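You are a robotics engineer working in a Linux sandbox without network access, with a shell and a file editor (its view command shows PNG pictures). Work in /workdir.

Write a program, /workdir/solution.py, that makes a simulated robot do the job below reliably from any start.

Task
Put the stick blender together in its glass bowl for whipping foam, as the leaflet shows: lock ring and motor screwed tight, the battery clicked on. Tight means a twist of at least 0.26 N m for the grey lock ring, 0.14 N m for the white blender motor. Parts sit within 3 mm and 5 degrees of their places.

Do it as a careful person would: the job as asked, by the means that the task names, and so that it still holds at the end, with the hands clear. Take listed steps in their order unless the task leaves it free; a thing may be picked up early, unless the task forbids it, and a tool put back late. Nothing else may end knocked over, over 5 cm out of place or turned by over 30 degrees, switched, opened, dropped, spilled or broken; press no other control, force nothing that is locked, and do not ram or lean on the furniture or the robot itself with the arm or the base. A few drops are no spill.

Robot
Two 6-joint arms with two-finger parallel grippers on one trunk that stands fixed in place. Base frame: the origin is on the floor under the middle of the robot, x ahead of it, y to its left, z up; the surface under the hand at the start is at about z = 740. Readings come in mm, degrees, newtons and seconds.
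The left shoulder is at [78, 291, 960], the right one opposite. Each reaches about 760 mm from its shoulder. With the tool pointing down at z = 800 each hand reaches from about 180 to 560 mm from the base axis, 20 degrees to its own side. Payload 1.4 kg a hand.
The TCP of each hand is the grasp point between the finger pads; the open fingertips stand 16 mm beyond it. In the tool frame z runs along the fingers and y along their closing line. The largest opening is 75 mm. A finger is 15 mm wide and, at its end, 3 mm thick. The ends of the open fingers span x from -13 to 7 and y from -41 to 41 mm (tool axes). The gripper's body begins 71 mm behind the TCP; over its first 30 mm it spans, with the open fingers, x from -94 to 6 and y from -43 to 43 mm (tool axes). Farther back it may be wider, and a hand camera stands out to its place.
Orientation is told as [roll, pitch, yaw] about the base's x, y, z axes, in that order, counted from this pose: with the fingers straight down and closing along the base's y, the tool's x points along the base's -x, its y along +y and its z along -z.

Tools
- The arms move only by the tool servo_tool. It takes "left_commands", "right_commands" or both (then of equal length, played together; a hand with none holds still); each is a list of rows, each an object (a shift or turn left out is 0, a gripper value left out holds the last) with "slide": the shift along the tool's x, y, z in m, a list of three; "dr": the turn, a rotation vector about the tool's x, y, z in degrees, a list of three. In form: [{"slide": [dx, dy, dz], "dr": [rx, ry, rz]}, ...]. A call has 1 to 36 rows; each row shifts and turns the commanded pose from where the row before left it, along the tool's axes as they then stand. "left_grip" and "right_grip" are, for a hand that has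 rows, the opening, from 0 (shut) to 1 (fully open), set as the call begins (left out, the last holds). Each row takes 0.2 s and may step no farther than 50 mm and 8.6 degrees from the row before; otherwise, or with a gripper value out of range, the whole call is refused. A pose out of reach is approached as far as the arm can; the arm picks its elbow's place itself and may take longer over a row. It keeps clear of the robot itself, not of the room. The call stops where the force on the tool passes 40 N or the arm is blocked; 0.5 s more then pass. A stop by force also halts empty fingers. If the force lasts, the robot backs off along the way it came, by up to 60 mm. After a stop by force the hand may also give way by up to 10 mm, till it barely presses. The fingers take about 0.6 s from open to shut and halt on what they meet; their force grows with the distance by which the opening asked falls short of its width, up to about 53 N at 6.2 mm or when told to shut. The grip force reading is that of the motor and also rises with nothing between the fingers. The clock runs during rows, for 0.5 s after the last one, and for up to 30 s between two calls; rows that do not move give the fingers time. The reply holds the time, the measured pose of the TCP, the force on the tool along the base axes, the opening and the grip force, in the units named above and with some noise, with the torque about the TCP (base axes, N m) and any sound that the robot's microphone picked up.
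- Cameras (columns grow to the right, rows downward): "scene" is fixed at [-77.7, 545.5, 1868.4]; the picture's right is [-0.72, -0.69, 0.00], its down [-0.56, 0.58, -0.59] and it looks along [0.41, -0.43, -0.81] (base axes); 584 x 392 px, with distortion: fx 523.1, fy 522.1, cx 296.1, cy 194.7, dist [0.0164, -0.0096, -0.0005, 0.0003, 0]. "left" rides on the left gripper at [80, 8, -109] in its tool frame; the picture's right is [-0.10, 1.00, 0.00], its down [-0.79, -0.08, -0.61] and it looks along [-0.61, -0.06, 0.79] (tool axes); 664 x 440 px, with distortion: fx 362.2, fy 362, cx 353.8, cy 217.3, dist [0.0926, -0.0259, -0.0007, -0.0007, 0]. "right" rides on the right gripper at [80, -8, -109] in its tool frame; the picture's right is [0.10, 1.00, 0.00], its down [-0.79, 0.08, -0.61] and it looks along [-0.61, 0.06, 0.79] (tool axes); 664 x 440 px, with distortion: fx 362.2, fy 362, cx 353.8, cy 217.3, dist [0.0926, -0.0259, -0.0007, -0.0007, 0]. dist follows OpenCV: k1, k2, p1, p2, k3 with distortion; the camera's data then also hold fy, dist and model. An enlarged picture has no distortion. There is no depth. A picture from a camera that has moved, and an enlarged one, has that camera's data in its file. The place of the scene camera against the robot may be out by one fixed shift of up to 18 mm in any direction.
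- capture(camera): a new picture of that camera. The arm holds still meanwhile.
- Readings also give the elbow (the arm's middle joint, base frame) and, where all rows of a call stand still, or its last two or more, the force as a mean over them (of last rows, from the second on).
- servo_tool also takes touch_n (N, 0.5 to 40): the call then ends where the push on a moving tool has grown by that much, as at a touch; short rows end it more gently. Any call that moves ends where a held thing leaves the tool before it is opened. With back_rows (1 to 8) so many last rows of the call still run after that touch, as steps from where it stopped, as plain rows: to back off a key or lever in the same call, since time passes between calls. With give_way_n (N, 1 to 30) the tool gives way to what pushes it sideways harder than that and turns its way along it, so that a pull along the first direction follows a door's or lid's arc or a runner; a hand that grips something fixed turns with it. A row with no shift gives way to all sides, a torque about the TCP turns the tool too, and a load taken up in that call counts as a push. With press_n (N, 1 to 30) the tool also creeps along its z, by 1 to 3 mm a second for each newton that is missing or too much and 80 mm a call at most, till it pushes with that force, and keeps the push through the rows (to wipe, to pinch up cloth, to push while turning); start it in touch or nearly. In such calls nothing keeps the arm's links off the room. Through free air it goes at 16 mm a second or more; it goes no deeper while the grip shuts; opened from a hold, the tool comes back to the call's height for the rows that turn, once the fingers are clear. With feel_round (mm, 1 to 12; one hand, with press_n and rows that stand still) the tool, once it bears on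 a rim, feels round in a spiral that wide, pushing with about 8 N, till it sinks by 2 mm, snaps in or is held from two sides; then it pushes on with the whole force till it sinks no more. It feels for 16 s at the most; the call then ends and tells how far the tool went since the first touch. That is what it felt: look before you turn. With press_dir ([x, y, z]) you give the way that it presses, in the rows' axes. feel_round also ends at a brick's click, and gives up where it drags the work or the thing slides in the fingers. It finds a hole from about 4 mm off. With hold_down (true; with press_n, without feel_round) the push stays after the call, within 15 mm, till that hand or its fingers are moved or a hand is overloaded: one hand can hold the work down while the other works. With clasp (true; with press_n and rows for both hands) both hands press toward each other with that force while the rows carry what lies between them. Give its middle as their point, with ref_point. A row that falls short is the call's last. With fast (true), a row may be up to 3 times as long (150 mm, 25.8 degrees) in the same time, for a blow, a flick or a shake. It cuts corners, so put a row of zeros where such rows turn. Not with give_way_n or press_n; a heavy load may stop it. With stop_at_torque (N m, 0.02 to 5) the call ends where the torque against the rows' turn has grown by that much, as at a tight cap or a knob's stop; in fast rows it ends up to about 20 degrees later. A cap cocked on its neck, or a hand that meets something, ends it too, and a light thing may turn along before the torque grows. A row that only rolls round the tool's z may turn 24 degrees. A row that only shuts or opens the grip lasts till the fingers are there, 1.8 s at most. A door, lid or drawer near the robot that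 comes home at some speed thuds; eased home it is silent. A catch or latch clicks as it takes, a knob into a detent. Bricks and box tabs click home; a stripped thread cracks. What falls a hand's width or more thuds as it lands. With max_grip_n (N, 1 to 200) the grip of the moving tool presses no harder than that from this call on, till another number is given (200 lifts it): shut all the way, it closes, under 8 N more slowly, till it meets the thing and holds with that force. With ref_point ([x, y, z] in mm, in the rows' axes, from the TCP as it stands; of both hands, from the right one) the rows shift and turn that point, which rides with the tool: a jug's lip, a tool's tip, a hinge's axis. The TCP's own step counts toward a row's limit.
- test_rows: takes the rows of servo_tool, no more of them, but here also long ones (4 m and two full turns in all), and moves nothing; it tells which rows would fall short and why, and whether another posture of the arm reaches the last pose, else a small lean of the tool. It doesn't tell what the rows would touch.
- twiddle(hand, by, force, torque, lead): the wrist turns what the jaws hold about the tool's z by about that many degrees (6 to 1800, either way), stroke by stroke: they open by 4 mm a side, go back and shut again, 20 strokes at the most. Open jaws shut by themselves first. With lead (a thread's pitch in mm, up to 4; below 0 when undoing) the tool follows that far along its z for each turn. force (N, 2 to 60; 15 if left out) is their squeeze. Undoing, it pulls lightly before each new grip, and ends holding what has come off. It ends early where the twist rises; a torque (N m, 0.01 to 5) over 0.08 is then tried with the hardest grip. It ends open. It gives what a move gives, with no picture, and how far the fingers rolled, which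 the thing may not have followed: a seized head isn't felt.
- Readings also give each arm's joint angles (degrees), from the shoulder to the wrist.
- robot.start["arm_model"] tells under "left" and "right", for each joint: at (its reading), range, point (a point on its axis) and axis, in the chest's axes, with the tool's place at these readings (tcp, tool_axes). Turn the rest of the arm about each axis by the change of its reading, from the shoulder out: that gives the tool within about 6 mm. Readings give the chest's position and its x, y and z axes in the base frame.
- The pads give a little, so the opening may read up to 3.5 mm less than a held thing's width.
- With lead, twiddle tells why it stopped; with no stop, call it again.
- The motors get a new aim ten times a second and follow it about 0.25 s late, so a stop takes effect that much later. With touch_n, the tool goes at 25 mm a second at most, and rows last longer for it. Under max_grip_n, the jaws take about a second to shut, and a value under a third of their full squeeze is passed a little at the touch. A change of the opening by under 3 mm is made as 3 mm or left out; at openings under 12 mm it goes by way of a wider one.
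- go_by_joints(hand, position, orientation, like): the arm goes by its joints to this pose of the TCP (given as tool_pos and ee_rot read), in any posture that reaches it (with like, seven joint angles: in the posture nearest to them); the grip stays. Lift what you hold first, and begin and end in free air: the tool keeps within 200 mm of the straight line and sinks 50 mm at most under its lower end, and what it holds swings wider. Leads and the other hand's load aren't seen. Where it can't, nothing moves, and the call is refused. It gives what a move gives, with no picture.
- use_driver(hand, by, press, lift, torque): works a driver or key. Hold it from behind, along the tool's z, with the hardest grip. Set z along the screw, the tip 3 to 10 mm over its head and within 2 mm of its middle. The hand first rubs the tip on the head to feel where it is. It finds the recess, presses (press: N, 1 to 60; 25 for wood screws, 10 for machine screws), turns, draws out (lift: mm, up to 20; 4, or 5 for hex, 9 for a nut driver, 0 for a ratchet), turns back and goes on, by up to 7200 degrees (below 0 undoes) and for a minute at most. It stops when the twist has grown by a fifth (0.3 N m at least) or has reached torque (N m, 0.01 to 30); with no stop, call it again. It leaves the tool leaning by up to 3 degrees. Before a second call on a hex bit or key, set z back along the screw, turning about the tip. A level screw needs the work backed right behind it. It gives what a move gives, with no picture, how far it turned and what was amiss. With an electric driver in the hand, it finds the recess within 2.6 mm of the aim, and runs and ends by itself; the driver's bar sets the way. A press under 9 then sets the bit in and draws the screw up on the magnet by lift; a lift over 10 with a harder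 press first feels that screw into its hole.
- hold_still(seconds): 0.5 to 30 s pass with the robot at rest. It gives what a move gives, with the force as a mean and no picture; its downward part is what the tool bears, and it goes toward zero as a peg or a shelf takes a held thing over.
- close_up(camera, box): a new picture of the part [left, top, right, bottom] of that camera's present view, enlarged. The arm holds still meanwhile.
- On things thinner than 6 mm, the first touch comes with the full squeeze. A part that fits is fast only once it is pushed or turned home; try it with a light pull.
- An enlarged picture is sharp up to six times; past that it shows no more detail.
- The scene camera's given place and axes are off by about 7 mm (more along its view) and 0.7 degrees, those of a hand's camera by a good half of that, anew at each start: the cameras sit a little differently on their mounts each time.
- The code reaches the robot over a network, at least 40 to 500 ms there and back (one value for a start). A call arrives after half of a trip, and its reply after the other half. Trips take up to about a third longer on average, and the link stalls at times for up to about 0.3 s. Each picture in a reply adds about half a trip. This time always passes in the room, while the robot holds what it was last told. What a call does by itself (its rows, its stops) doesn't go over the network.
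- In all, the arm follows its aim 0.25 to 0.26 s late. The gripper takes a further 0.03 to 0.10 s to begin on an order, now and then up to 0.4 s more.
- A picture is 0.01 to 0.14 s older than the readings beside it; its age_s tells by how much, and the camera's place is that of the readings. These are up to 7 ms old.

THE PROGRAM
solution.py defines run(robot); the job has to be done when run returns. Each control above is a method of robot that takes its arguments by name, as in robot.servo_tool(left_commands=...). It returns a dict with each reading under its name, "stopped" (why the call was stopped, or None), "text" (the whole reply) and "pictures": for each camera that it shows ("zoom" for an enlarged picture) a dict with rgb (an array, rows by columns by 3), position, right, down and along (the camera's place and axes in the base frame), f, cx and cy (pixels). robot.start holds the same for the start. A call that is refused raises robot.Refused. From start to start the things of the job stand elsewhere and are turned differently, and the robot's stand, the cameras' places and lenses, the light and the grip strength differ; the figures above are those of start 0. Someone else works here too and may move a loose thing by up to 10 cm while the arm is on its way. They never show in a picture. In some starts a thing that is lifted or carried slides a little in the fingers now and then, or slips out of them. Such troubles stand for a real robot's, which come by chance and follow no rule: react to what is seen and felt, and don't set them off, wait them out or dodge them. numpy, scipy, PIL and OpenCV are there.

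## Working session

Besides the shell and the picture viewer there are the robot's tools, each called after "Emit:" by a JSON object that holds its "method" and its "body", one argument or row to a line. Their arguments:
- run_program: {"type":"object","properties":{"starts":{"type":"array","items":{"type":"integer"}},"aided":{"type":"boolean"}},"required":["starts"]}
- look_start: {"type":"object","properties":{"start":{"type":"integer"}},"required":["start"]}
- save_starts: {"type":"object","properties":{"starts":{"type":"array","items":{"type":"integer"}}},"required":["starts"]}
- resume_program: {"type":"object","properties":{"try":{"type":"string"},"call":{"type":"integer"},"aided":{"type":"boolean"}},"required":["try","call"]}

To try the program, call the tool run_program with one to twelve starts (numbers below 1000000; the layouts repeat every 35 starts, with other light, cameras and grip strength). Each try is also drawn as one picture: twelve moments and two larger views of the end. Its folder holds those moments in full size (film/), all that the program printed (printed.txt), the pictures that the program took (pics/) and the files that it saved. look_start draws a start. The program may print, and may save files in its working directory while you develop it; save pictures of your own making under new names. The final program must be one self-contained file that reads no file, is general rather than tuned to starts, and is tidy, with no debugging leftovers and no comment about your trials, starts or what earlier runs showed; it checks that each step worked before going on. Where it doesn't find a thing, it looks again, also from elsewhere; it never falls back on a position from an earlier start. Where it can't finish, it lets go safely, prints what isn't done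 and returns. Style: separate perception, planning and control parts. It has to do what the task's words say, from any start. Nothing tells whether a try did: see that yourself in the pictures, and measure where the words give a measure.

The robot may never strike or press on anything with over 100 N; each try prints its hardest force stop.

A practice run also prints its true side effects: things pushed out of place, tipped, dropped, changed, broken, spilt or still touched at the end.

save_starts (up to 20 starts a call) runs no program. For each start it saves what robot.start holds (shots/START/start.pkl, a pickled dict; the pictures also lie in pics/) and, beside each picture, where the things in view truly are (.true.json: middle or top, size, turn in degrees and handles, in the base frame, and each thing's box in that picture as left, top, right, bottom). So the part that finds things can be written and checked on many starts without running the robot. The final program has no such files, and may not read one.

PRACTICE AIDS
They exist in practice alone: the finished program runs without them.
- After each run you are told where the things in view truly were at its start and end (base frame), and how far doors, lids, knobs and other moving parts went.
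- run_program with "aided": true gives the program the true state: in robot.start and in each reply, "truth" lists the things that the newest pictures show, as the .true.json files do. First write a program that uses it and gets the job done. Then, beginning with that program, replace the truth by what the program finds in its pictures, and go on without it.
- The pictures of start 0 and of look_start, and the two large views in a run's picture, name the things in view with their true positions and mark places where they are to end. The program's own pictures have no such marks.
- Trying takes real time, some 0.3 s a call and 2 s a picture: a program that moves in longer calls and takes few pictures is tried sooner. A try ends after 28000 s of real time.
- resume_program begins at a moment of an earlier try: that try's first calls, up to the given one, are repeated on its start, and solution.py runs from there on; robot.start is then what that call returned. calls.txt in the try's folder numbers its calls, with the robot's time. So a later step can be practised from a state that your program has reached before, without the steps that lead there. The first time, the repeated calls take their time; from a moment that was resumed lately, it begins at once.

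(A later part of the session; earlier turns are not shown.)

```bash
cd /workdir && cat src/40_world.py
```

```text
# ======================================================================================
# Perception: the estimate of where the hands and the things truly are
# ======================================================================================

class Filter:
    """A Kalman filter whose state is made of named blocks."""

    def __init__(self):
        self.mean, self.covariance, self.blocks = np.zeros(0), np.zeros((0, 0)), {}

    def __getitem__(self, key):
        return self.mean[self.blocks[key]]

    def reset(self, key, covariance, mean=0.0):
        """Adds a block, or forgets all that was known about it."""
        if key not in self.blocks:
            self.blocks[key] = slice(len(self.mean), len(self.mean) + len(covariance))
            self.mean = np.pad(self.mean, (0, len(covariance)))
            self.covariance = np.pad(self.covariance, (0, len(covariance)))
        self.fade(key, 0.0, covariance)
        self[key][:] = mean

    def fade(self, key, keep, noise):
        block = self.blocks[key]
        self.mean[block] *= keep
        self.covariance[block, :] *= keep
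        self.covariance[:, block] *= keep
        self.covariance[block, block] += noise

    def rows(self, terms):
        """A measurement's matrix, from its dependence on some blocks."""
        matrix = np.zeros((len(terms[0][1]), len(self.mean)))
        for key, part in terms:
            matrix[:, self.blocks[key]] += part
        return matrix

    def predicted(self, rows):
        return rows @ self.covariance @ rows.T

    def surprise(self, rows, innovation, noise):
        return innovation @ np.linalg.solve(self.predicted(rows) + noise, innovation)

    def update(self, rows, innovation, noise):
        gain = np.linalg.solve(self.predicted(rows) + noise, rows @ self.covariance).T
        self.mean += gain @ innovation
        self.covariance -= gain @ rows @ self.covariance
        self.covariance = (self.covariance + self.covariance.T) / 2


@dataclass
class Thing:
    """A thing with its pose, which is in the holder's tool frame while a hand holds it."""
    shape: object
    pose: Pose
    holder: str = None


class World:
    """What is known of the arms' errors, the cameras' mounts and the things' poses."""

    PLAY = spread(1.1, 0.25)
    # How far a thing may have moved unnoticed: hardly, nudged, slid, or shoved over the table.
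    SLACKS = (spread(0.5, 0.5), spread(2, 3), spread(5, 7), spread([15, 15, 3], 5))

    def __init__(self, start):
        self.filter, self.things, self.last_seen = Filter(), {}, {}
        self.clutter, self.failures, self.snapped = np.zeros((0, 3)), Counter(), False
        self.reading, self.opening, self.mount, self.lens = {}, {}, {}, {}
        for side in SIDES:
            self.reading[side] = read_pose(start, side)
            self.opening[side] = start[f"{side}_gripper_width"]
            self.lens[side] = Picture(start["pictures"][side])
            self.mount[side] = self.reading[side].inv() @ self.lens[side].read_pose
            self.filter.reset((side, "arm"), np.diag(ERROR_DEVIATION**2), ERROR_MEAN)
            self.filter.reset((side, "play"), self.PLAY)
            self.filter.reset((side, "mount"), spread(4.0, 0.3))
        self.put("board", Pose([560, -30, TABLE_TOP + BOARD_THICKNESS]),
                 spread([45, 70, 1.5], [0.02, 0.02, 3]))

    # ---- the hands

    def note_reading(self, side, reading):
        """Takes a new reading; the farther the arm went, the less its last play still holds."""
        moved = self.reading[side].twist_to(reading)
        keep = np.exp(-max(0.0, norm(moved[:3]) / 80 + norm(moved[3:]) / 25 - 0.008))
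        self.filter.fade((side, "play"), keep, (1 - keep**2) * self.PLAY)
        self.reading[side] = reading

    def note_reply(self, reply):
        for side in SIDES:
            self.note_reading(side, read_pose(reply, side))
            self.opening[side] = reply[f"{side}_gripper_width"]
        sounds = [line for line in reply["text"].splitlines() if line.startswith("heard")]
        self.snapped |= any("snap" in line for line in sounds)

    def _arm_error(self, side, reading):
        return error_basis(side, inverse(side, reading)) @ self.filter[side, "arm"]

    def tool(self, side, reading=None):
        """The true pose of a tool: now, or at some other reading."""
        if reading is not None:
            return reading.nudged(self._arm_error(side, reading))
        reading = self.reading[side]
        return reading.nudged(self._arm_error(side, reading) + self.filter[side, "play"])

    def reading_for(self, side, tool):
        """The reading at which a tool truly has that pose."""
        reading = tool
        for _ in range(2):
            reading = tool.nudged(-self._arm_error(side, reading))
        return reading

    def camera(self, side, tool):
        return tool @ self.mount[side].nudged(self.filter[side, "mount"])

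    def _tool_terms(self, side, point, sign):
        """How a point that rides with a tool depends on the filter's state."""
        arm = sign * lever(point - self.tool(side).p)
        basis = error_basis(side, inverse(side, self.reading[side]))
        return [((side, "arm"), arm @ basis), ((side, "play"), arm)]

    def _mount_terms(self, side, point):
        tool = self.tool(side)
        return [((side, "mount"), -lever(point - self.camera(side, tool).p) @ reframe(tool.R))]

    def place_camera(self, side, picture):
        """Gives a picture that was just taken the present estimate of its camera and the hands."""
        picture.pose = self.camera(side, self.tool(side))
        picture.hands = [(self.tool(s), self.opening[s]) for s in SIDES]

    # ---- the things

    def pose(self, name):
        thing = self.things[name]
        return self.tool(thing.holder) @ thing.pose if thing.holder else thing.pose

    def middle(self, name):
        return self.pose(name) @ self.things[name].shape.middle

    def held_by(self, side):
        return next((name for name, thing in self.things.items() if thing.holder == side), None)

    def solids(self, without=()):
        return [(SHAPES[name], self.pose(name)) for name in self.things
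                if name in SHAPES and name not in without]

    def put(self, name, pose, covariance, holder=None):
        """Sets a thing's pose in the room anew, with a covariance about its middle."""
        shape = SHAPES[name] if name in SHAPES else Board()
        pose = self.tool(holder).inv() @ pose if holder else pose
        self.things[name] = Thing(shape, pose, holder)
        self.filter.reset(name, np.zeros((6, 6)))
        self.loosen(name, covariance)

    def forget(self, name):
        self.last_seen[name] = self.middle(name)
        del self.things[name]

    def without(self, names):
        """A world for planning from which some things are gone."""
        world = copy.copy(self)
        world.things = {name: thing for name, thing in self.things.items() if name not in names}
        return world

    def supposing(self, name, pose):
        """A world for planning in which a thing rests at that pose."""
        world = self.without([name])
        world.things[name] = Thing(SHAPES[name], pose)
        return world

    def lowering(self, side, depth):
        """A world for planning in which a hand has gone down that far."""
        world = copy.copy(self)
        world.reading = {**self.reading, side: self.reading[side].shifted(-UP * depth)}
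        return world

    def seat(self, name):
        """Where a part sits when it is fully on its base."""
        joint = JOINTS[name]
        return Pose(self.pose(joint.base).along(joint.height))

    def misfit(self, name):
        """How far a part is off its seat: sideways, in height, and in tilt."""
        pose = self.pose(name)
        offset = pose.p - self.seat(name).p
        return norm(offset[:2]), offset[2], angle_between(pose.axis, UP)

    def is_threaded(self, name):
        """Whether a part is part of the way onto its seat, so that it can only go up or down."""
        if name not in JOINTS or JOINTS[name].base not in self.things:
            return False
        aside, height, tilt = self.misfit(name)
        return aside < 12 and -10 < height < JOINTS[name].gates[0].height + 6 and tilt < 20

    def loosen(self, name, covariance):
        """Allows for a thing's having moved by that much about its middle."""
        thing = self.things[name]
        arm = lever(-thing.pose.R @ thing.shape.middle)
        self.filter.fade(name, 1.0, arm @ covariance @ arm.T)

    def board_distance(self, points):
        """Level distance of points from the board's edge, negative over the board."""
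        beyond = abs((self.pose("board").inv() @ points)[..., :2]) - BOARD_HALF
        return norm(np.maximum(beyond, 0)) + np.minimum(beyond.max(axis=-1), 0)

    def floor(self, points):
        """The height of the table or board under points."""
        return self.pose("board").p[2] - BOARD_THICKNESS * (self.board_distance(points) > 0)

    def support(self, points):
        """The height of what a falling thing would land on, under points."""
        tops = [pose.p[2] + shape.top(norm((points - pose.p)[:, :2]))
                for shape, pose in self.solids() if shape.radius > 50]
        return np.max([self.floor(points), *tops], axis=0)

    # ---- measurements

    def _update(self, rows, innovation, noise):
        self.filter.update(rows, innovation, noise)
        for name, thing in self.things.items():
            thing.pose = thing.pose.nudged(self.filter[name])
            self.filter[name][:] = 0

    def _note_level(self, name, base, height):
        """Takes in that a thing stands flat on a base, that high above its origin."""
        pose, under, pick = self.pose(name), self.pose(base), np.eye(6)[2:5]
        lean = rotvec(swing(pose.axis, under.axis))
        self._update(self.filter.rows([(name, pick), (base, -pick)]),
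                     np.array([under.p[2] + height - pose.p[2], *lean[:2]]),
                     np.diag([0.2, 0.1, 0.1]) ** 2)

    def note_if_flat(self, name):
        """Takes in that a thing stands flat on the table or the board, if it seems to."""
        pose, floor = self.pose(name), self.floor(self.pose(name).p)
        if (angle_between(pose.axis, UP) < 6 and abs(pose.p[2] - floor) < 5
                and not -8 < self.board_distance(pose.p) < SHAPES[name].radius + 6):
            self._note_level(name, "board", floor - self.pose("board").p[2])

    def note_dropped(self, name, screwed=False):
        """Expects a part that was let go over its seat to have sunk as far as it can."""
        joint = JOINTS[name]
        height = self.seat(name).p[2] + (joint.thread.proud if joint.thread and not screwed else 0)
        self.put(name, Pose([*self.pose(name).p[:2], height]),
                 spread([1.5, 1.5, 1.5 + joint.stop / 4], 1.5))

    def confirm_seated(self, name):
        """Tells whether a part is down on its base, and takes that in if it is."""
        joint = JOINTS[name]
        aside, height, tilt = self.misfit(name)
        seated = (aside < 2.6 and -3 < height < (0 if joint.snaps else joint.stop) + 2
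                  and tilt < min(3.5, 3.2 / SHAPES[name].radius / RAD))
        if seated and not joint.stop:
            self._note_level(name, joint.base, joint.height)
        return seated

    def see_fingers(self, side, picture):
        """Learns how the camera sits on the hand from where it sees the fingers."""
        self.place_camera(side, picture)
        picture.hands = []
        tool = self.tool(side)
        edges = np.vstack([on_finger(FINGER_EDGES, sign, self.opening[side]) for sign in (1, -1)])
        rows = self.filter.rows(self._mount_terms(side, tool.p))
        fit = EdgeFitter([picture], Wire(edges)).fit(
            tool, 1.5 * self.filter.predicted(rows) + spread(0.5, 0.1))
        if fit is None or fit.score < 0.55:
            return None
        self._update(rows, fit.twist, fit.covariance)
        return fit

    def _sight_rows(self, side, name):
        """How a thing's pose, as a hand's camera sees it, depends on the filter's state."""
        holder, origin = self.things[name].holder, self.pose(name).p
        terms = self._tool_terms(side, origin, -1) + self._mount_terms(side, origin)
        if holder:
            terms += self._tool_terms(holder, origin, 1)
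        terms.append((name, reframe(self.tool(holder).R if holder else np.eye(3))))
        return self.filter.rows(terms)

    def see_board(self, side, picture):
        self.place_camera(side, picture)
        rows = self._sight_rows(side, "board")
        fitter = EdgeFitter([picture], Board(), self.solids(), Picture.green_ends)
        fit = fitter.fit(self.pose("board"), 1.5 * self.filter.predicted(rows) + spread(1, 0.2))
        if (fit and fit.score > 0.35 and fit.seen > 0.12
                and self.filter.surprise(rows, fit.twist, fit.covariance) < 25):
            self._update(rows, fit.twist, fit.covariance)
            return fit
        return None

    def see(self, side, picture, name, doubt):
        """Measures a thing in a new picture of a hand's camera; None if it isn't found there.

        doubt tells how many of the slacks to try. A wider one counts only where it explains the
        picture clearly better.
        """
        self.place_camera(side, picture)
        shape, pose, rows = SHAPES[name], self.pose(name), self._sight_rows(side, name)
        arm = lever(-pose.R @ shape.middle)
        fitter = EdgeFitter([picture], shape, self.solids([name]), pardon=0.8)
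        best, needed = None, 0.33 if shape.clear else 0.44
        for slack in self.SLACKS[:doubt]:
            fit = fitter.fit(pose, 1.5 * self.filter.predicted(rows) + arm @ slack @ arm.T)
            if fit and fit.seen > min(0.2, 6 / shape.radius) and fit.score > needed:
                best, needed = fit, fit.score + 0.04
            needed += 0.04
            if needed > 0.78:
                break
        if best:
            for slack in self.SLACKS[:doubt]:
                if self.filter.surprise(rows, best.twist, best.covariance) > 20:
                    self.loosen(name, slack)
            self._update(rows, best.twist, best.covariance)
        return best


def read_pose(reply, side):
    turn = Rotation.from_euler("xyz", reply[f"{side}_ee_rot"], degrees=True).as_matrix()
    return Pose(reply[f"{side}_tool_pos"], turn @ POINTING_DOWN)


def table_places(world, xs, ys):
    places = np.array(list(itertools.product(xs, ys, [0.0])))
    places[:, 2] = world.floor(places)
    return places


def free_room(world, places, without=()):
    """Level distance of places on the table from the nearest thing."""
    points = np.vstack([world.clutter, SHOULDER["left"]]
                       + [pose @ shape.skin for shape, pose in world.solids(without)])
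    return cdist(places[:, :2], points[:, :2]).min(axis=1)


def resting_ways(shape, fallen):
    """Poses in which a shape may rest over a point, also aslant on the board's edge."""
    ways, squat = [shape.resting(0, 0)], bool(shape.height < 2 * shape.radius < 100)
    if fallen or squat:
        ways += [shape.resting(15 if shape.radius < 50 else 7, yaw).shifted(-UP * step)
                 for yaw in range(0, 360, 45 if fallen else 90) for step in (0, BOARD_THICKNESS)]
    tilts = [shape.lying] if shape.lying else []
    if fallen:
        ways += [shape.resting(180, 0)] * squat
        tilts += [45, 60, 78, 110] if shape.lying else [18, 35] if shape.radius > 50 else [35, 90]
    step = 10 if shape.lying and shape.height > 50 else 30
    return ways + [shape.resting(tilt, yaw) for tilt in tilts for yaw in range(0, 360, step)]


def right_way_round(world, shape, pose):
    """Of the two poses of a lying thing with like ends, the one in which it tipped off the board."""
    bottom, top = world.board_distance(np.array([pose.p, pose.along(shape.height)]))
    if pose.axis[2] < -0.5 or pose.axis[2] < 0.5 and top < bottom:
        return pose @ Pose(UP * shape.height, rot([0, 180, 0]))
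    return pose


def search_in(world, shots):
    """A search in overview pictures, whose cameras are placed by all that is known by now."""
    for side, picture, reading in shots:
        tool = world.tool(side, reading)
        picture.pose, picture.hands = world.camera(side, tool), [(tool, 0.0)]
    return TableSearch([picture for _, picture, _ in shots], world.support)


def find_thing(world, search, name, area, least=0.33):
    """Searches an area for a thing, and enters it in the world if it scores at least that.

    The leaflet behind the board is left out, as it shows likenesses of the parts.
    """
    shape, others, fallen = SHAPES[name], world.solids(), name in world.last_seen
    area = np.minimum(area, [world.pose("board").p[0] + BOARD_HALF[0] - 20, np.inf])
    poses = [pose for pose in search.candidates(shape, resting_ways(shape, fallen), area, 30)
             if all(np.mean(other.distance(place.inv() @ pose @ shape.skin) < 1) < 0.25
                    for other, place in others)][:20 if fallen else 10]
    if fallen and name in JOINTS and JOINTS[name].base in world.things:
        poses += [world.seat(name).shifted(UP * height)
                  for height in np.arange(0, JOINTS[name].gates[0].height + 5, 6)]
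    lean = 1.5 if shape.radius > 50 and not fallen else 8.0
    fits = [search.verify(shape, pose, lean, others) for pose in poses]
    best = max(filter(None, fits), key=lambda fit: fit.score + 0.03 * fit.pose.axis[2], default=None)
    if best is None or best.score < least:
        return None
    pose = right_way_round(world, shape, best.pose) if name == "coupling" else best.pose
    world.put(name, pose, spread(2.5, min(lean, 4.0)))
    return best


def find_clutter(world, search):
    """Places near the board where every picture shows something coloured that isn't a part."""
    places = table_places(world, range(230, 720, 15), range(-650, 651, 15))
    places = places[(world.board_distance(places) > 25) & (free_room(world, places) > 35)]
    places = places[places[:, 0] < world.pose("board").p[0] + BOARD_HALF[0]]
    seen, odd = np.zeros((2, len(places)), int)
    for picture in search.pictures:
        green, blue = (picture.sample(hue, picture.project(places)) for hue in picture.hues())
        shown = picture.shows(places, world.solids())
        seen += shown
        odd += shown & (np.hypot(green, blue / 2) > 0.2)
    return places[(odd == seen) & (seen > 1)]
```

```bash
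cd /workdir && cat src/50_planning.py
```

```text
# ======================================================================================
# Planning: clear poses and routes, grasps, viewpoints and free places
# ======================================================================================

class Setback(Exception):
    """A step did not work out; it may be tried again after a fresh look."""


class NoWay(Setback):
    """No clear route was found, so nothing has moved."""


@dataclass(frozen=True)
class Hold:
    """A way to hold a thing.

    tip: height in the thing down to which the fingers reach
    depth: the tool's z at which the pads bear on it
    lean: angle between the fingers and its axis, about the closing line
    width, opening: the gap between the fingers on it, and on their way to it
    radius, slant: for a hold on its wall, where that lies and how it slants
    """
    tip: float
    depth: float
    lean: float
    width: float
    opening: float
    radius: float = 0.0
    slant: float = 0.0

    def tool(self):
        """The tool's pose in the thing's frame."""
        lean = self.lean * RAD
        height = self.tip + (16 - self.depth) * np.cos(lean) + 6 * abs(np.sin(lean))
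        turn = rot([-self.slant, 0, 0]) @ rot([0, -self.lean, 0]) @ POINTING_DOWN
        return Pose([0, self.radius, height], turn) @ Pose([0, 0, -self.depth])


LEANS = (0, 12, 24, 36, 48, 60, -12)
UPRIGHT_HOLDS = {
    "stand": [Hold(10, 13, lean, 16.5, 38, 54.5 * s) for lean in LEANS for s in (1, -1)],
    "bowl": [Hold(48, 6, lean, 5, 32, 78.8 * s, 13 * s) for lean in LEANS for s in (1, -1)],
    "foot": [Hold(92, 4, lean, 34, 60) for lean in LEANS],
    "lid": [Hold(12.5, 9, lean, 49.8, 72) for lean in LEANS],
    "bush": [Hold(9, 10, lean, 49, 70) for lean in LEANS],
    "ring": [Hold(5, 9, lean, 59, 75) for lean in LEANS],
    "coupling": [Hold(12, 11, lean, 16, 36) for lean in LEANS],
    "motor": [Hold(72, 4, lean, 47, 70) for lean in LEANS],
    "battery": [Hold(16, 6, lean, 47, 68) for lean in LEANS],
}
CROSSINGS = (50, 60, 70, 80, 90, -45, -55, -65, -75)
LYING_HOLDS = {
    "foot": [Hold(tip, 4, lean, 34, 56) for lean in CROSSINGS for tip in (90, 75)],
    "coupling": [Hold(11, 11, lean, 16, 32) for lean in CROSSINGS],
    "motor": [Hold(tip, 2, lean, 48, 70) for lean in CROSSINGS for tip in (45, 30, 65)],
    "battery": [Hold(14, 4, lean, 47, 68) for lean in CROSSINGS],
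}


@dataclass(frozen=True)
class Goal:
    """Where a thing is let go, and from how high above it is lowered there."""
    pose: Pose
    rise: float = 35.0


@dataclass
class Grasp:
    """A planned grasp of a thing, and the goal to which it can take it."""
    name: str
    side: str
    hold: Hold
    tool: Pose
    merit: float = 0.0
    goal: Goal = None

    def backed_off(self, distance):
        return self.tool.shifted(unit(UP - 0.6 * self.tool.axis) * distance)


def about_axis(pose, step):
    """The same pose of a round thing, turned about its axis in steps."""
    return [pose @ Pose(R=rot(UP * turn)) for turn in np.arange(0, 360, step)]


def joint_distance(start, goal):
    """How far the hand goes between two postures, as degrees at the shoulder."""
    change = goal - start
    return max(norm(change * [1.1, 1.1, 0.9, 0.5, 0.4, 0.4]), abs(change[1] + change[2]),
               0.45 * np.hypot(change[1:4].sum(), abs(change[[0, 4, 5]]).sum()))


def joint_line(start, goal, step):
    """Postures after start up to goal, no more than a step apart."""
    return np.linspace(start, goal, int(joint_distance(start, goal) / step) + 2)[1:]


def parked(side):
    return inverse(side, facing_out(side, np.array([240.0, 420.0 * SIDES[side], 1010.0]), 8))


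class Surroundings:
    """What one hand has to keep clear of, and the poses and routes that do.

    With alone, the other arm is taken to be parked.
    """

    FLOOR_BONUS = 5.0
    ROOMY = 25.0
    DRAWN_UP = np.array([-5.0, 75.0, 75.0])

    def __init__(self, world, side, alone=False):
        self.world, self.side = world, side
        self.load = world.things.get(world.held_by(side))
        self.solids = [(shape, pose.inv()) for shape, pose in world.solids([world.held_by(side)])]
        other = OTHER[side]
        joints = parked(other) if alone else inverse(other, world.reading[other])
        hand = hand_spheres(world.tool(other, forward(other, joints)[0]), world.opening[other])
        fingers, palm = np.split(hand, [-len(HAND_SPHERES)])
        clutter = [[x, y, z, 0] for x, y, _ in world.clutter[::3]
                   for z in np.arange(CLUTTER_TOP - 15, TABLE_TOP, -35)]
        self.spheres = np.vstack([fingers[::5] + [0, 0, 0, 5], palm, link_spheres(other, joints),
                                  BASE_SPHERES, *clutter])

    def gap(self, spheres):
        """The least distance of some spheres from anything; the floor may be nearer."""
        points, radii = spheres[:, :3], spheres[:, 3]
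        x, y, z = (self.world.pose("board").inv() @ points).T
        floor = np.clip(self.world.board_distance(points) - 3, z, z + BOARD_THICKNESS)
        leaflet = (BOARD_HALF[0] - x) * 0.87 + z * 0.45
        beam = np.maximum(points[:, 0] - BEAM_FRONT, points[:, 2] - BEAM_TOP) - 15
        rest = (cdist(points, self.spheres[:, :3]) - self.spheres[:, 3]).min(axis=1) - 15
        gaps = [floor + self.FLOOR_BONUS, leaflet, y + BOARD_TO_WALL, beam, rest]
        least = (np.min(gaps, axis=0) - radii).min()
        for shape, to_local in self.solids:
            local = to_local @ points
            reach = np.hypot(shape.radius, shape.height / 2) + least
            near = norm(local - shape.middle) - radii < reach
            if near.any():
                least = min(least, (shape.distance(local[near]) - radii[near]).min())
        return least

    def posture(self, tool):
        return inverse(self.side, self.world.reading_for(self.side, tool))

    def margin(self, tool):
        """Degrees that the joints have left when the tool truly has that pose."""
        joints = inverse(self.side, tool)
        rough = joint_margin(joints)
        if rough < -12 or rough > 18 and joints[2] > 70:
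            return rough
        return joint_margin(self.posture(tool))

    def hand_gap(self, tool, opening, loaded=False):
        spheres = [hand_spheres(tool, opening), link_spheres(self.side, inverse(self.side, tool))[6:]]
        if loaded and self.load:
            skin = tool @ self.load.pose @ self.load.shape.skin
            spheres.append(np.column_stack([skin, np.full(len(skin), self.load.shape.radius / 15)]))
        return self.gap(np.vstack(spheres))

    def _lifted(self, joints, height):
        """A posture near this one with the tool at least that high."""
        for share in np.linspace(0, 1, 11):
            drawn = joints.copy()
            drawn[1:4] += share * (self.DRAWN_UP - joints[1:4])
            tool = forward(self.side, drawn)[0]
            lifted = inverse(self.side, tool.shifted(UP * max(0, height - tool.p[2])))
            if joint_margin(lifted) > 3:
                return lifted
        return drawn

    def _detours(self, start, goal):
        yield []
        lowest = min(forward(self.side, joints)[0].p[2] for joints in (start, goal))
        for height in np.arange(lowest + 40, 1160, 45):
            yield [self._lifted(start, height), self._lifted(goal, height)]
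        yield [self._lifted(start, 1000), parked(self.side), self._lifted(goal, 1000)]
        random, limits = np.random.default_rng(0), (JOINT_RANGE + [4, -4]).T
        for _ in range(40):
            yield [self._lifted(np.clip(joints + random.normal(size=6) * 8, *limits),
                                random.uniform(lowest, lowest + 300)) for joints in (start, goal)]

    def route(self, goal, opening):
        """Postures that lead from the present one to the goal, well clear of everything."""
        def gap(joints):
            tool = self.world.tool(self.side, forward(self.side, joints)[0])
            return self.hand_gap(tool, opening, loaded=True)

        start = inverse(self.side, self.world.reading[self.side])
        first, last = gap(start), gap(goal)
        best, least = None, np.inf
        for tried, detour in enumerate(self._detours(start, goal)):
            corners = [start, *detour, goal]
            checks = np.vstack([joint_line(a, b, 2.0) for a, b in zip(corners, corners[1:])])
            lack = 0.0
            for joints in checks[:-1]:
                wanted = min(self.ROOMY, first + joint_distance(start, joints),
                             last + joint_distance(joints, goal))
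                found = gap(joints)
                lack = max(lack, (wanted - found) / max(wanted, 10))
                if found < min(first - 2, last - 2, 3) or lack > least:
                    break
            else:
                best, least = corners, lack
            if least < 0.15 + 0.03 * tried:
                break
        if best is None:
            raise NoWay(f"the {self.side} hand has no clear way")
        return np.vstack([joint_line(a, b, 3.5) for a, b in zip(best, best[1:])])

    def placement(self, held, goal, opening, margin):
        """The merit and pose of the best tool pose that takes a thing, held like that, to a goal.

        None if there is no such pose that leaves the joints that margin.
        """
        options = []
        for turned in about_axis(goal.pose, 10):
            tool = turned @ held.inv()
            way = [tool, tool.shifted(UP * goal.rise)]
            left = min(self.margin(pose) for pose in way)
            if left > margin and abs(tool.R[2, 1]) < 0.55:
                gap = min(self.hand_gap(pose, opening) for pose in way)
                wrist = abs(inverse(self.side, tool)[4:]).sum()
                if gap > margin - 4:
                    options.append((min(gap, 20) / 2 + min(left, 15) / 2 - wrist / 60
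                                    - 6 * abs(tool.R[2, 1]), tool))
        return max(options, key=lambda option: option[0], default=None)

    def best_grasp(self, name, hold, near=None):
        """The best grasp with that hold, or None; near is one from which it may hardly differ."""
        grasps = []
        for turned in about_axis(self.world.pose(name), 5 if near else 10):
            grasp = Grasp(name, self.side, hold, turned @ hold.tool())
            change = norm(near.tool.twist_to(grasp.tool)[3:]) if near else 0.0
            if change > 25 or grasp.tool.axis[2] > -0.3 or abs(grasp.tool.R[2, 1]) > 0.55:
                continue
            margin = min(self.margin(grasp.tool), self.margin(grasp.backed_off(45)) + 2)
            if margin < (3 if near else 5):
                continue
            gap = min(self.hand_gap(grasp.backed_off(d), hold.opening) for d in (0, 12, 28, 45))
            grasp.merit = (2 * min(gap, 6) + min(margin, 15) / 3 - change / 5
                           - 6 * abs(grasp.tool.R[2, 1]) - abs(hold.lean) / 12)
            if gap > (1.0 if near else 1.5):
                grasps.append(grasp)
        return max(grasps, key=lambda grasp: grasp.merit, default=None)


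def plan_grasp(world, name, goals):
    """The best grasp that takes a thing to one of the goals, the earlier the better; or None."""
    tilt, grasps = angle_between(world.pose(name).axis, UP), []
    holds = UPRIGHT_HOLDS[name] * int(tilt < 70) + LYING_HOLDS.get(name, []) * int(tilt > 40)
    for side in SIDES:
        room = Surroundings(world, side, alone=True)
        for grasp in filter(None, (room.best_grasp(name, hold) for hold in holds)):
            for rank, goal in enumerate(goals):
                plan = room.placement(grasp.hold.tool().inv(), goal, grasp.hold.width + 8, 6)
                if plan:
                    merit = grasp.merit + plan[0] - rank / 4 - 6 * world.failures[side, grasp.hold]
                    grasps.append(replace(grasp, merit=merit, goal=goal))
                    break
    return max(grasps, key=lambda grasp: grasp.merit, default=None)


def tool_for(world, name, goal, height):
    """The tool pose nearest to the present one that holds a thing that high over a goal."""
    pose, tool = world.pose(name), world.tool(world.things[name].holder)
    return tool.turned(swing(pose.axis, goal.axis), pose.p).shifted(goal.p + UP * height - pose.p)


def gate_axis(world, name, gate):
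    """Where a part is as it enters a gate: at the gate's height, on the axis of its guide."""
    guide = world.pose(gate.guide)
    return Pose(guide.along(world.seat(name).p[2] + gate.height - guide.p[2]))


STROKE, RUN_UP = 150.0, 10.0


def wound_back(tool):
    """The pose from which the open hand runs up to the beginning of a stroke."""
    return tool.turned(rot(UP * RUN_UP), tool.p)


def plan_turning(world, name, height, sides):
    """A grasp from straight above that begins a stroke, for a part that high over its seat."""
    hold, grasps = UPRIGHT_HOLDS[name][0], []
    pose = world.pose(name)
    point = pose.along(world.seat(name).p[2] + height + hold.tool().p[2] - pose.p[2])
    for side in sides:
        room = Surroundings(world, side, alone=True)
        tools = [facing_out(side, point, 0, roll) for roll in np.linspace(-STROKE / 2, STROKE / 2, 7)]
        grasps.append(Grasp(name, side, hold, tools[0], min(room.margin(tool) for tool in tools)))
    return max(grasps, key=lambda grasp: grasp.merit)


SITE_ROOM = 125.0


def choose_site(world):
    """A place for the stand over which both hands can point straight down."""
    places = table_places(world, range(265, 380, 5), range(-150, 151, 5))
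    left, right = (norm((places - SHOULDER[side])[:, :2]) for side in SIDES)
    cost = (np.maximum(left - 440, 0) + np.maximum(right - 365, 0)) / 10
    cost += norm(places[:, :2] - [295, -40]) / 200 + np.maximum(72 - world.board_distance(places), 0)
    for name in JOINTS:
        room = free_room(world, places, SHAPES.keys() - {name})
        cost += (room < SITE_ROOM + 3) + 10 / np.maximum(room, SITE_ROOM)
    return places[cost.argmin()]


def in_the_way(world, site):
    """The parts that lie where the whipper is to stand."""
    return [name for name in JOINTS
            if norm((world.pose(name) @ SHAPES[name].skin - site)[:, :2]).min() < SITE_ROOM]


def parking_places(world, name, site, size):
    """Free places of that size, away from the site, for a thing; the best first."""
    places = table_places(world, range(270, 640, 20), range(-500, 501, 20))
    room = np.minimum(free_room(world, places, [name]), norm((places - site)[:, :2]) - SITE_ROOM)
    usable = ((room > size + 25) & (abs(world.board_distance(places)) > size + 12)
              & (norm((places - world.middle(name))[:, :2]) > 60))
    cost = norm(abs(places[:, :2]) - [330, 330]) / 3 - np.minimum(room, 130)
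    chosen = []
    for place in places[usable][cost[usable].argsort()]:
        if len(chosen) < 10 and all(norm(place - other) > 90 for other in chosen):
            chosen.append(place)
    return chosen


def plan_parking(world, name, site, onward=None):
    """A grasp that stands a thing up out of the way, or else lays it so that one can; or None.

    With onward, a hand must be able to take it on to that goal from where it is stood.
    """
    def leading_to(goals, poses):
        return [Goal(pose) for pose in poses if plan_grasp(world.supposing(name, pose), name, goals)]

    shape = SHAPES[name]
    poses = [Pose(place) for place in parking_places(world, name, site, shape.radius)]
    standing = leading_to([onward], poses) if onward else [Goal(pose) for pose in poses]
    grasp = plan_grasp(world, name, standing)
    if grasp or not shape.lying:
        return grasp
    for place in parking_places(world, name, site, shape.height / 2 + 10)[:5]:
        outward = heading(place - SHOULDER["left" if place[1] > 0 else "right"])
        for turn in (105, -105, 135, -135):
            pose = shape.resting(shape.lying, outward + turn).shifted(place)
            grasp = plan_grasp(world, name, [Goal(pose)])
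            if grasp and leading_to(standing, [pose]):
                return grasp
    return None


def plan_unblocking(world, name, site, movable):
    """A grasp that takes away a movable thing which keeps the hands from a thing, or None."""
    skin = world.pose(name) @ SHAPES[name].skin
    gaps = {other: cdist(skin, world.pose(other) @ SHAPES[other].skin).min()
            for other in movable if other != name}
    near = [other for other in sorted(gaps, key=gaps.get)[:3] if gaps[other] < 120]
    for gone in [[other] for other in near] + [near] * (len(near) > 1):
        if plan_parking(world.without(gone), name, site):
            for grasp in filter(None, (plan_parking(world, other, site) for other in gone)):
                return grasp
    return None


def plan_viewpoints(world, side, point, size, descent):
    """Yields poses from which this hand's camera sees a point from the side, the best first.

    They look across the other hand's view, and leave that hand free to go down by descent.
    """
    other = OTHER[side]
    rooms = [Surroundings(world.lowering(other, share * descent), side) for share in (0, 1, 0.5)]
    other_sight = unit((point - world.camera(other, world.tool(other)).p) * LEVEL)
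    options, chosen = [], []
    for tilt, swerve, roll, distance in itertools.product(
            (25, 40, 55, 70), range(-60, 61, 15), (0, -40, 40, -80, 80), (60, 90, 125, 165, 220)):
        tool = facing_out(side, point, tilt, roll).turned(rot(UP * swerve), point)
        tool = tool @ Pose([0.4 * distance - 35, 0, -distance])
        sight = point - world.camera(side, tool).p
        across = abs(np.cross(other_sight, unit(sight * LEVEL))[2])
        dip = angle_between(sight, UP) - 90
        merit = (2 * across - abs(dip - 25) / 25 - abs(norm(sight) - 2.6 * size) / 100
                 - abs(roll) / 400 - max(abs(swerve), 2 * swerve * SIDES[side]) / 80)
        options.append((merit, tool))
    worker = world.lowering(other, descent / 2).tool(other).inv()
    for _, tool in sorted(options, key=lambda option: -option[0]):
        eye = world.camera(side, tool).p
        if (rooms[0].margin(tool) > 5 and all(norm(eye - tried) > 70 for tried in chosen)
                and not BEAM.hides(point[None] - [0.7 * size, 0, 15], eye, 0)[0]
                and not hand_hides(worker @ point[None] + [0, 0, 8], worker @ eye, FULL_OPENING, 0)[0]
                and all(room.hand_gap(tool, FULL_OPENING) > 22 for room in rooms)):
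            chosen.append(eye)
            yield tool


def plan_overviews(world, side, target, random, count):
    """Postures from which the camera looks down on a place, each from another side."""
    room, chosen = Surroundings(world, side, alone=True), []
    for _ in range(400):
        tool = facing_out(side, target, random.uniform(0, 50), random.uniform(-150, 150))
        camera = world.camera(side, tool)
        sight = unit(camera.R @ [random.uniform(-0.3, 0.3), -0.25, 1])
        tool = tool.shifted(target - sight * random.uniform(300, 420) - camera.p)
        if (sight[2] < -0.65 and all(angle_between(sight, other) > 22 for other, _ in chosen)
                and tool.p[2] > 940 and room.margin(tool) > 5 and room.hand_gap(tool, 0) > 35):
            chosen.append((sight, room.posture(tool)))
    return sorted((joints for _, joints in chosen[:count]), key=lambda joints: joints[5])


def plan_survey(world, side):
    """Postures from which the camera covers this hand's half of the table."""
    room, sign = Surroundings(world, side, alone=True), SIDES[side]
    poses = [facing_out(side, np.array([x, y * sign, 1010]), tilt, roll * sign)
             for x, y, tilt, roll in ((330, 290, 8, 15), (400, 120, 12, -80), (240, 110, 3, -45),
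                                      (290, 230, 3, 80), (290, 330, 3, -95))]
    return [inverse(side, pose) for pose in poses if room.hand_gap(pose, 0) > 25]
```

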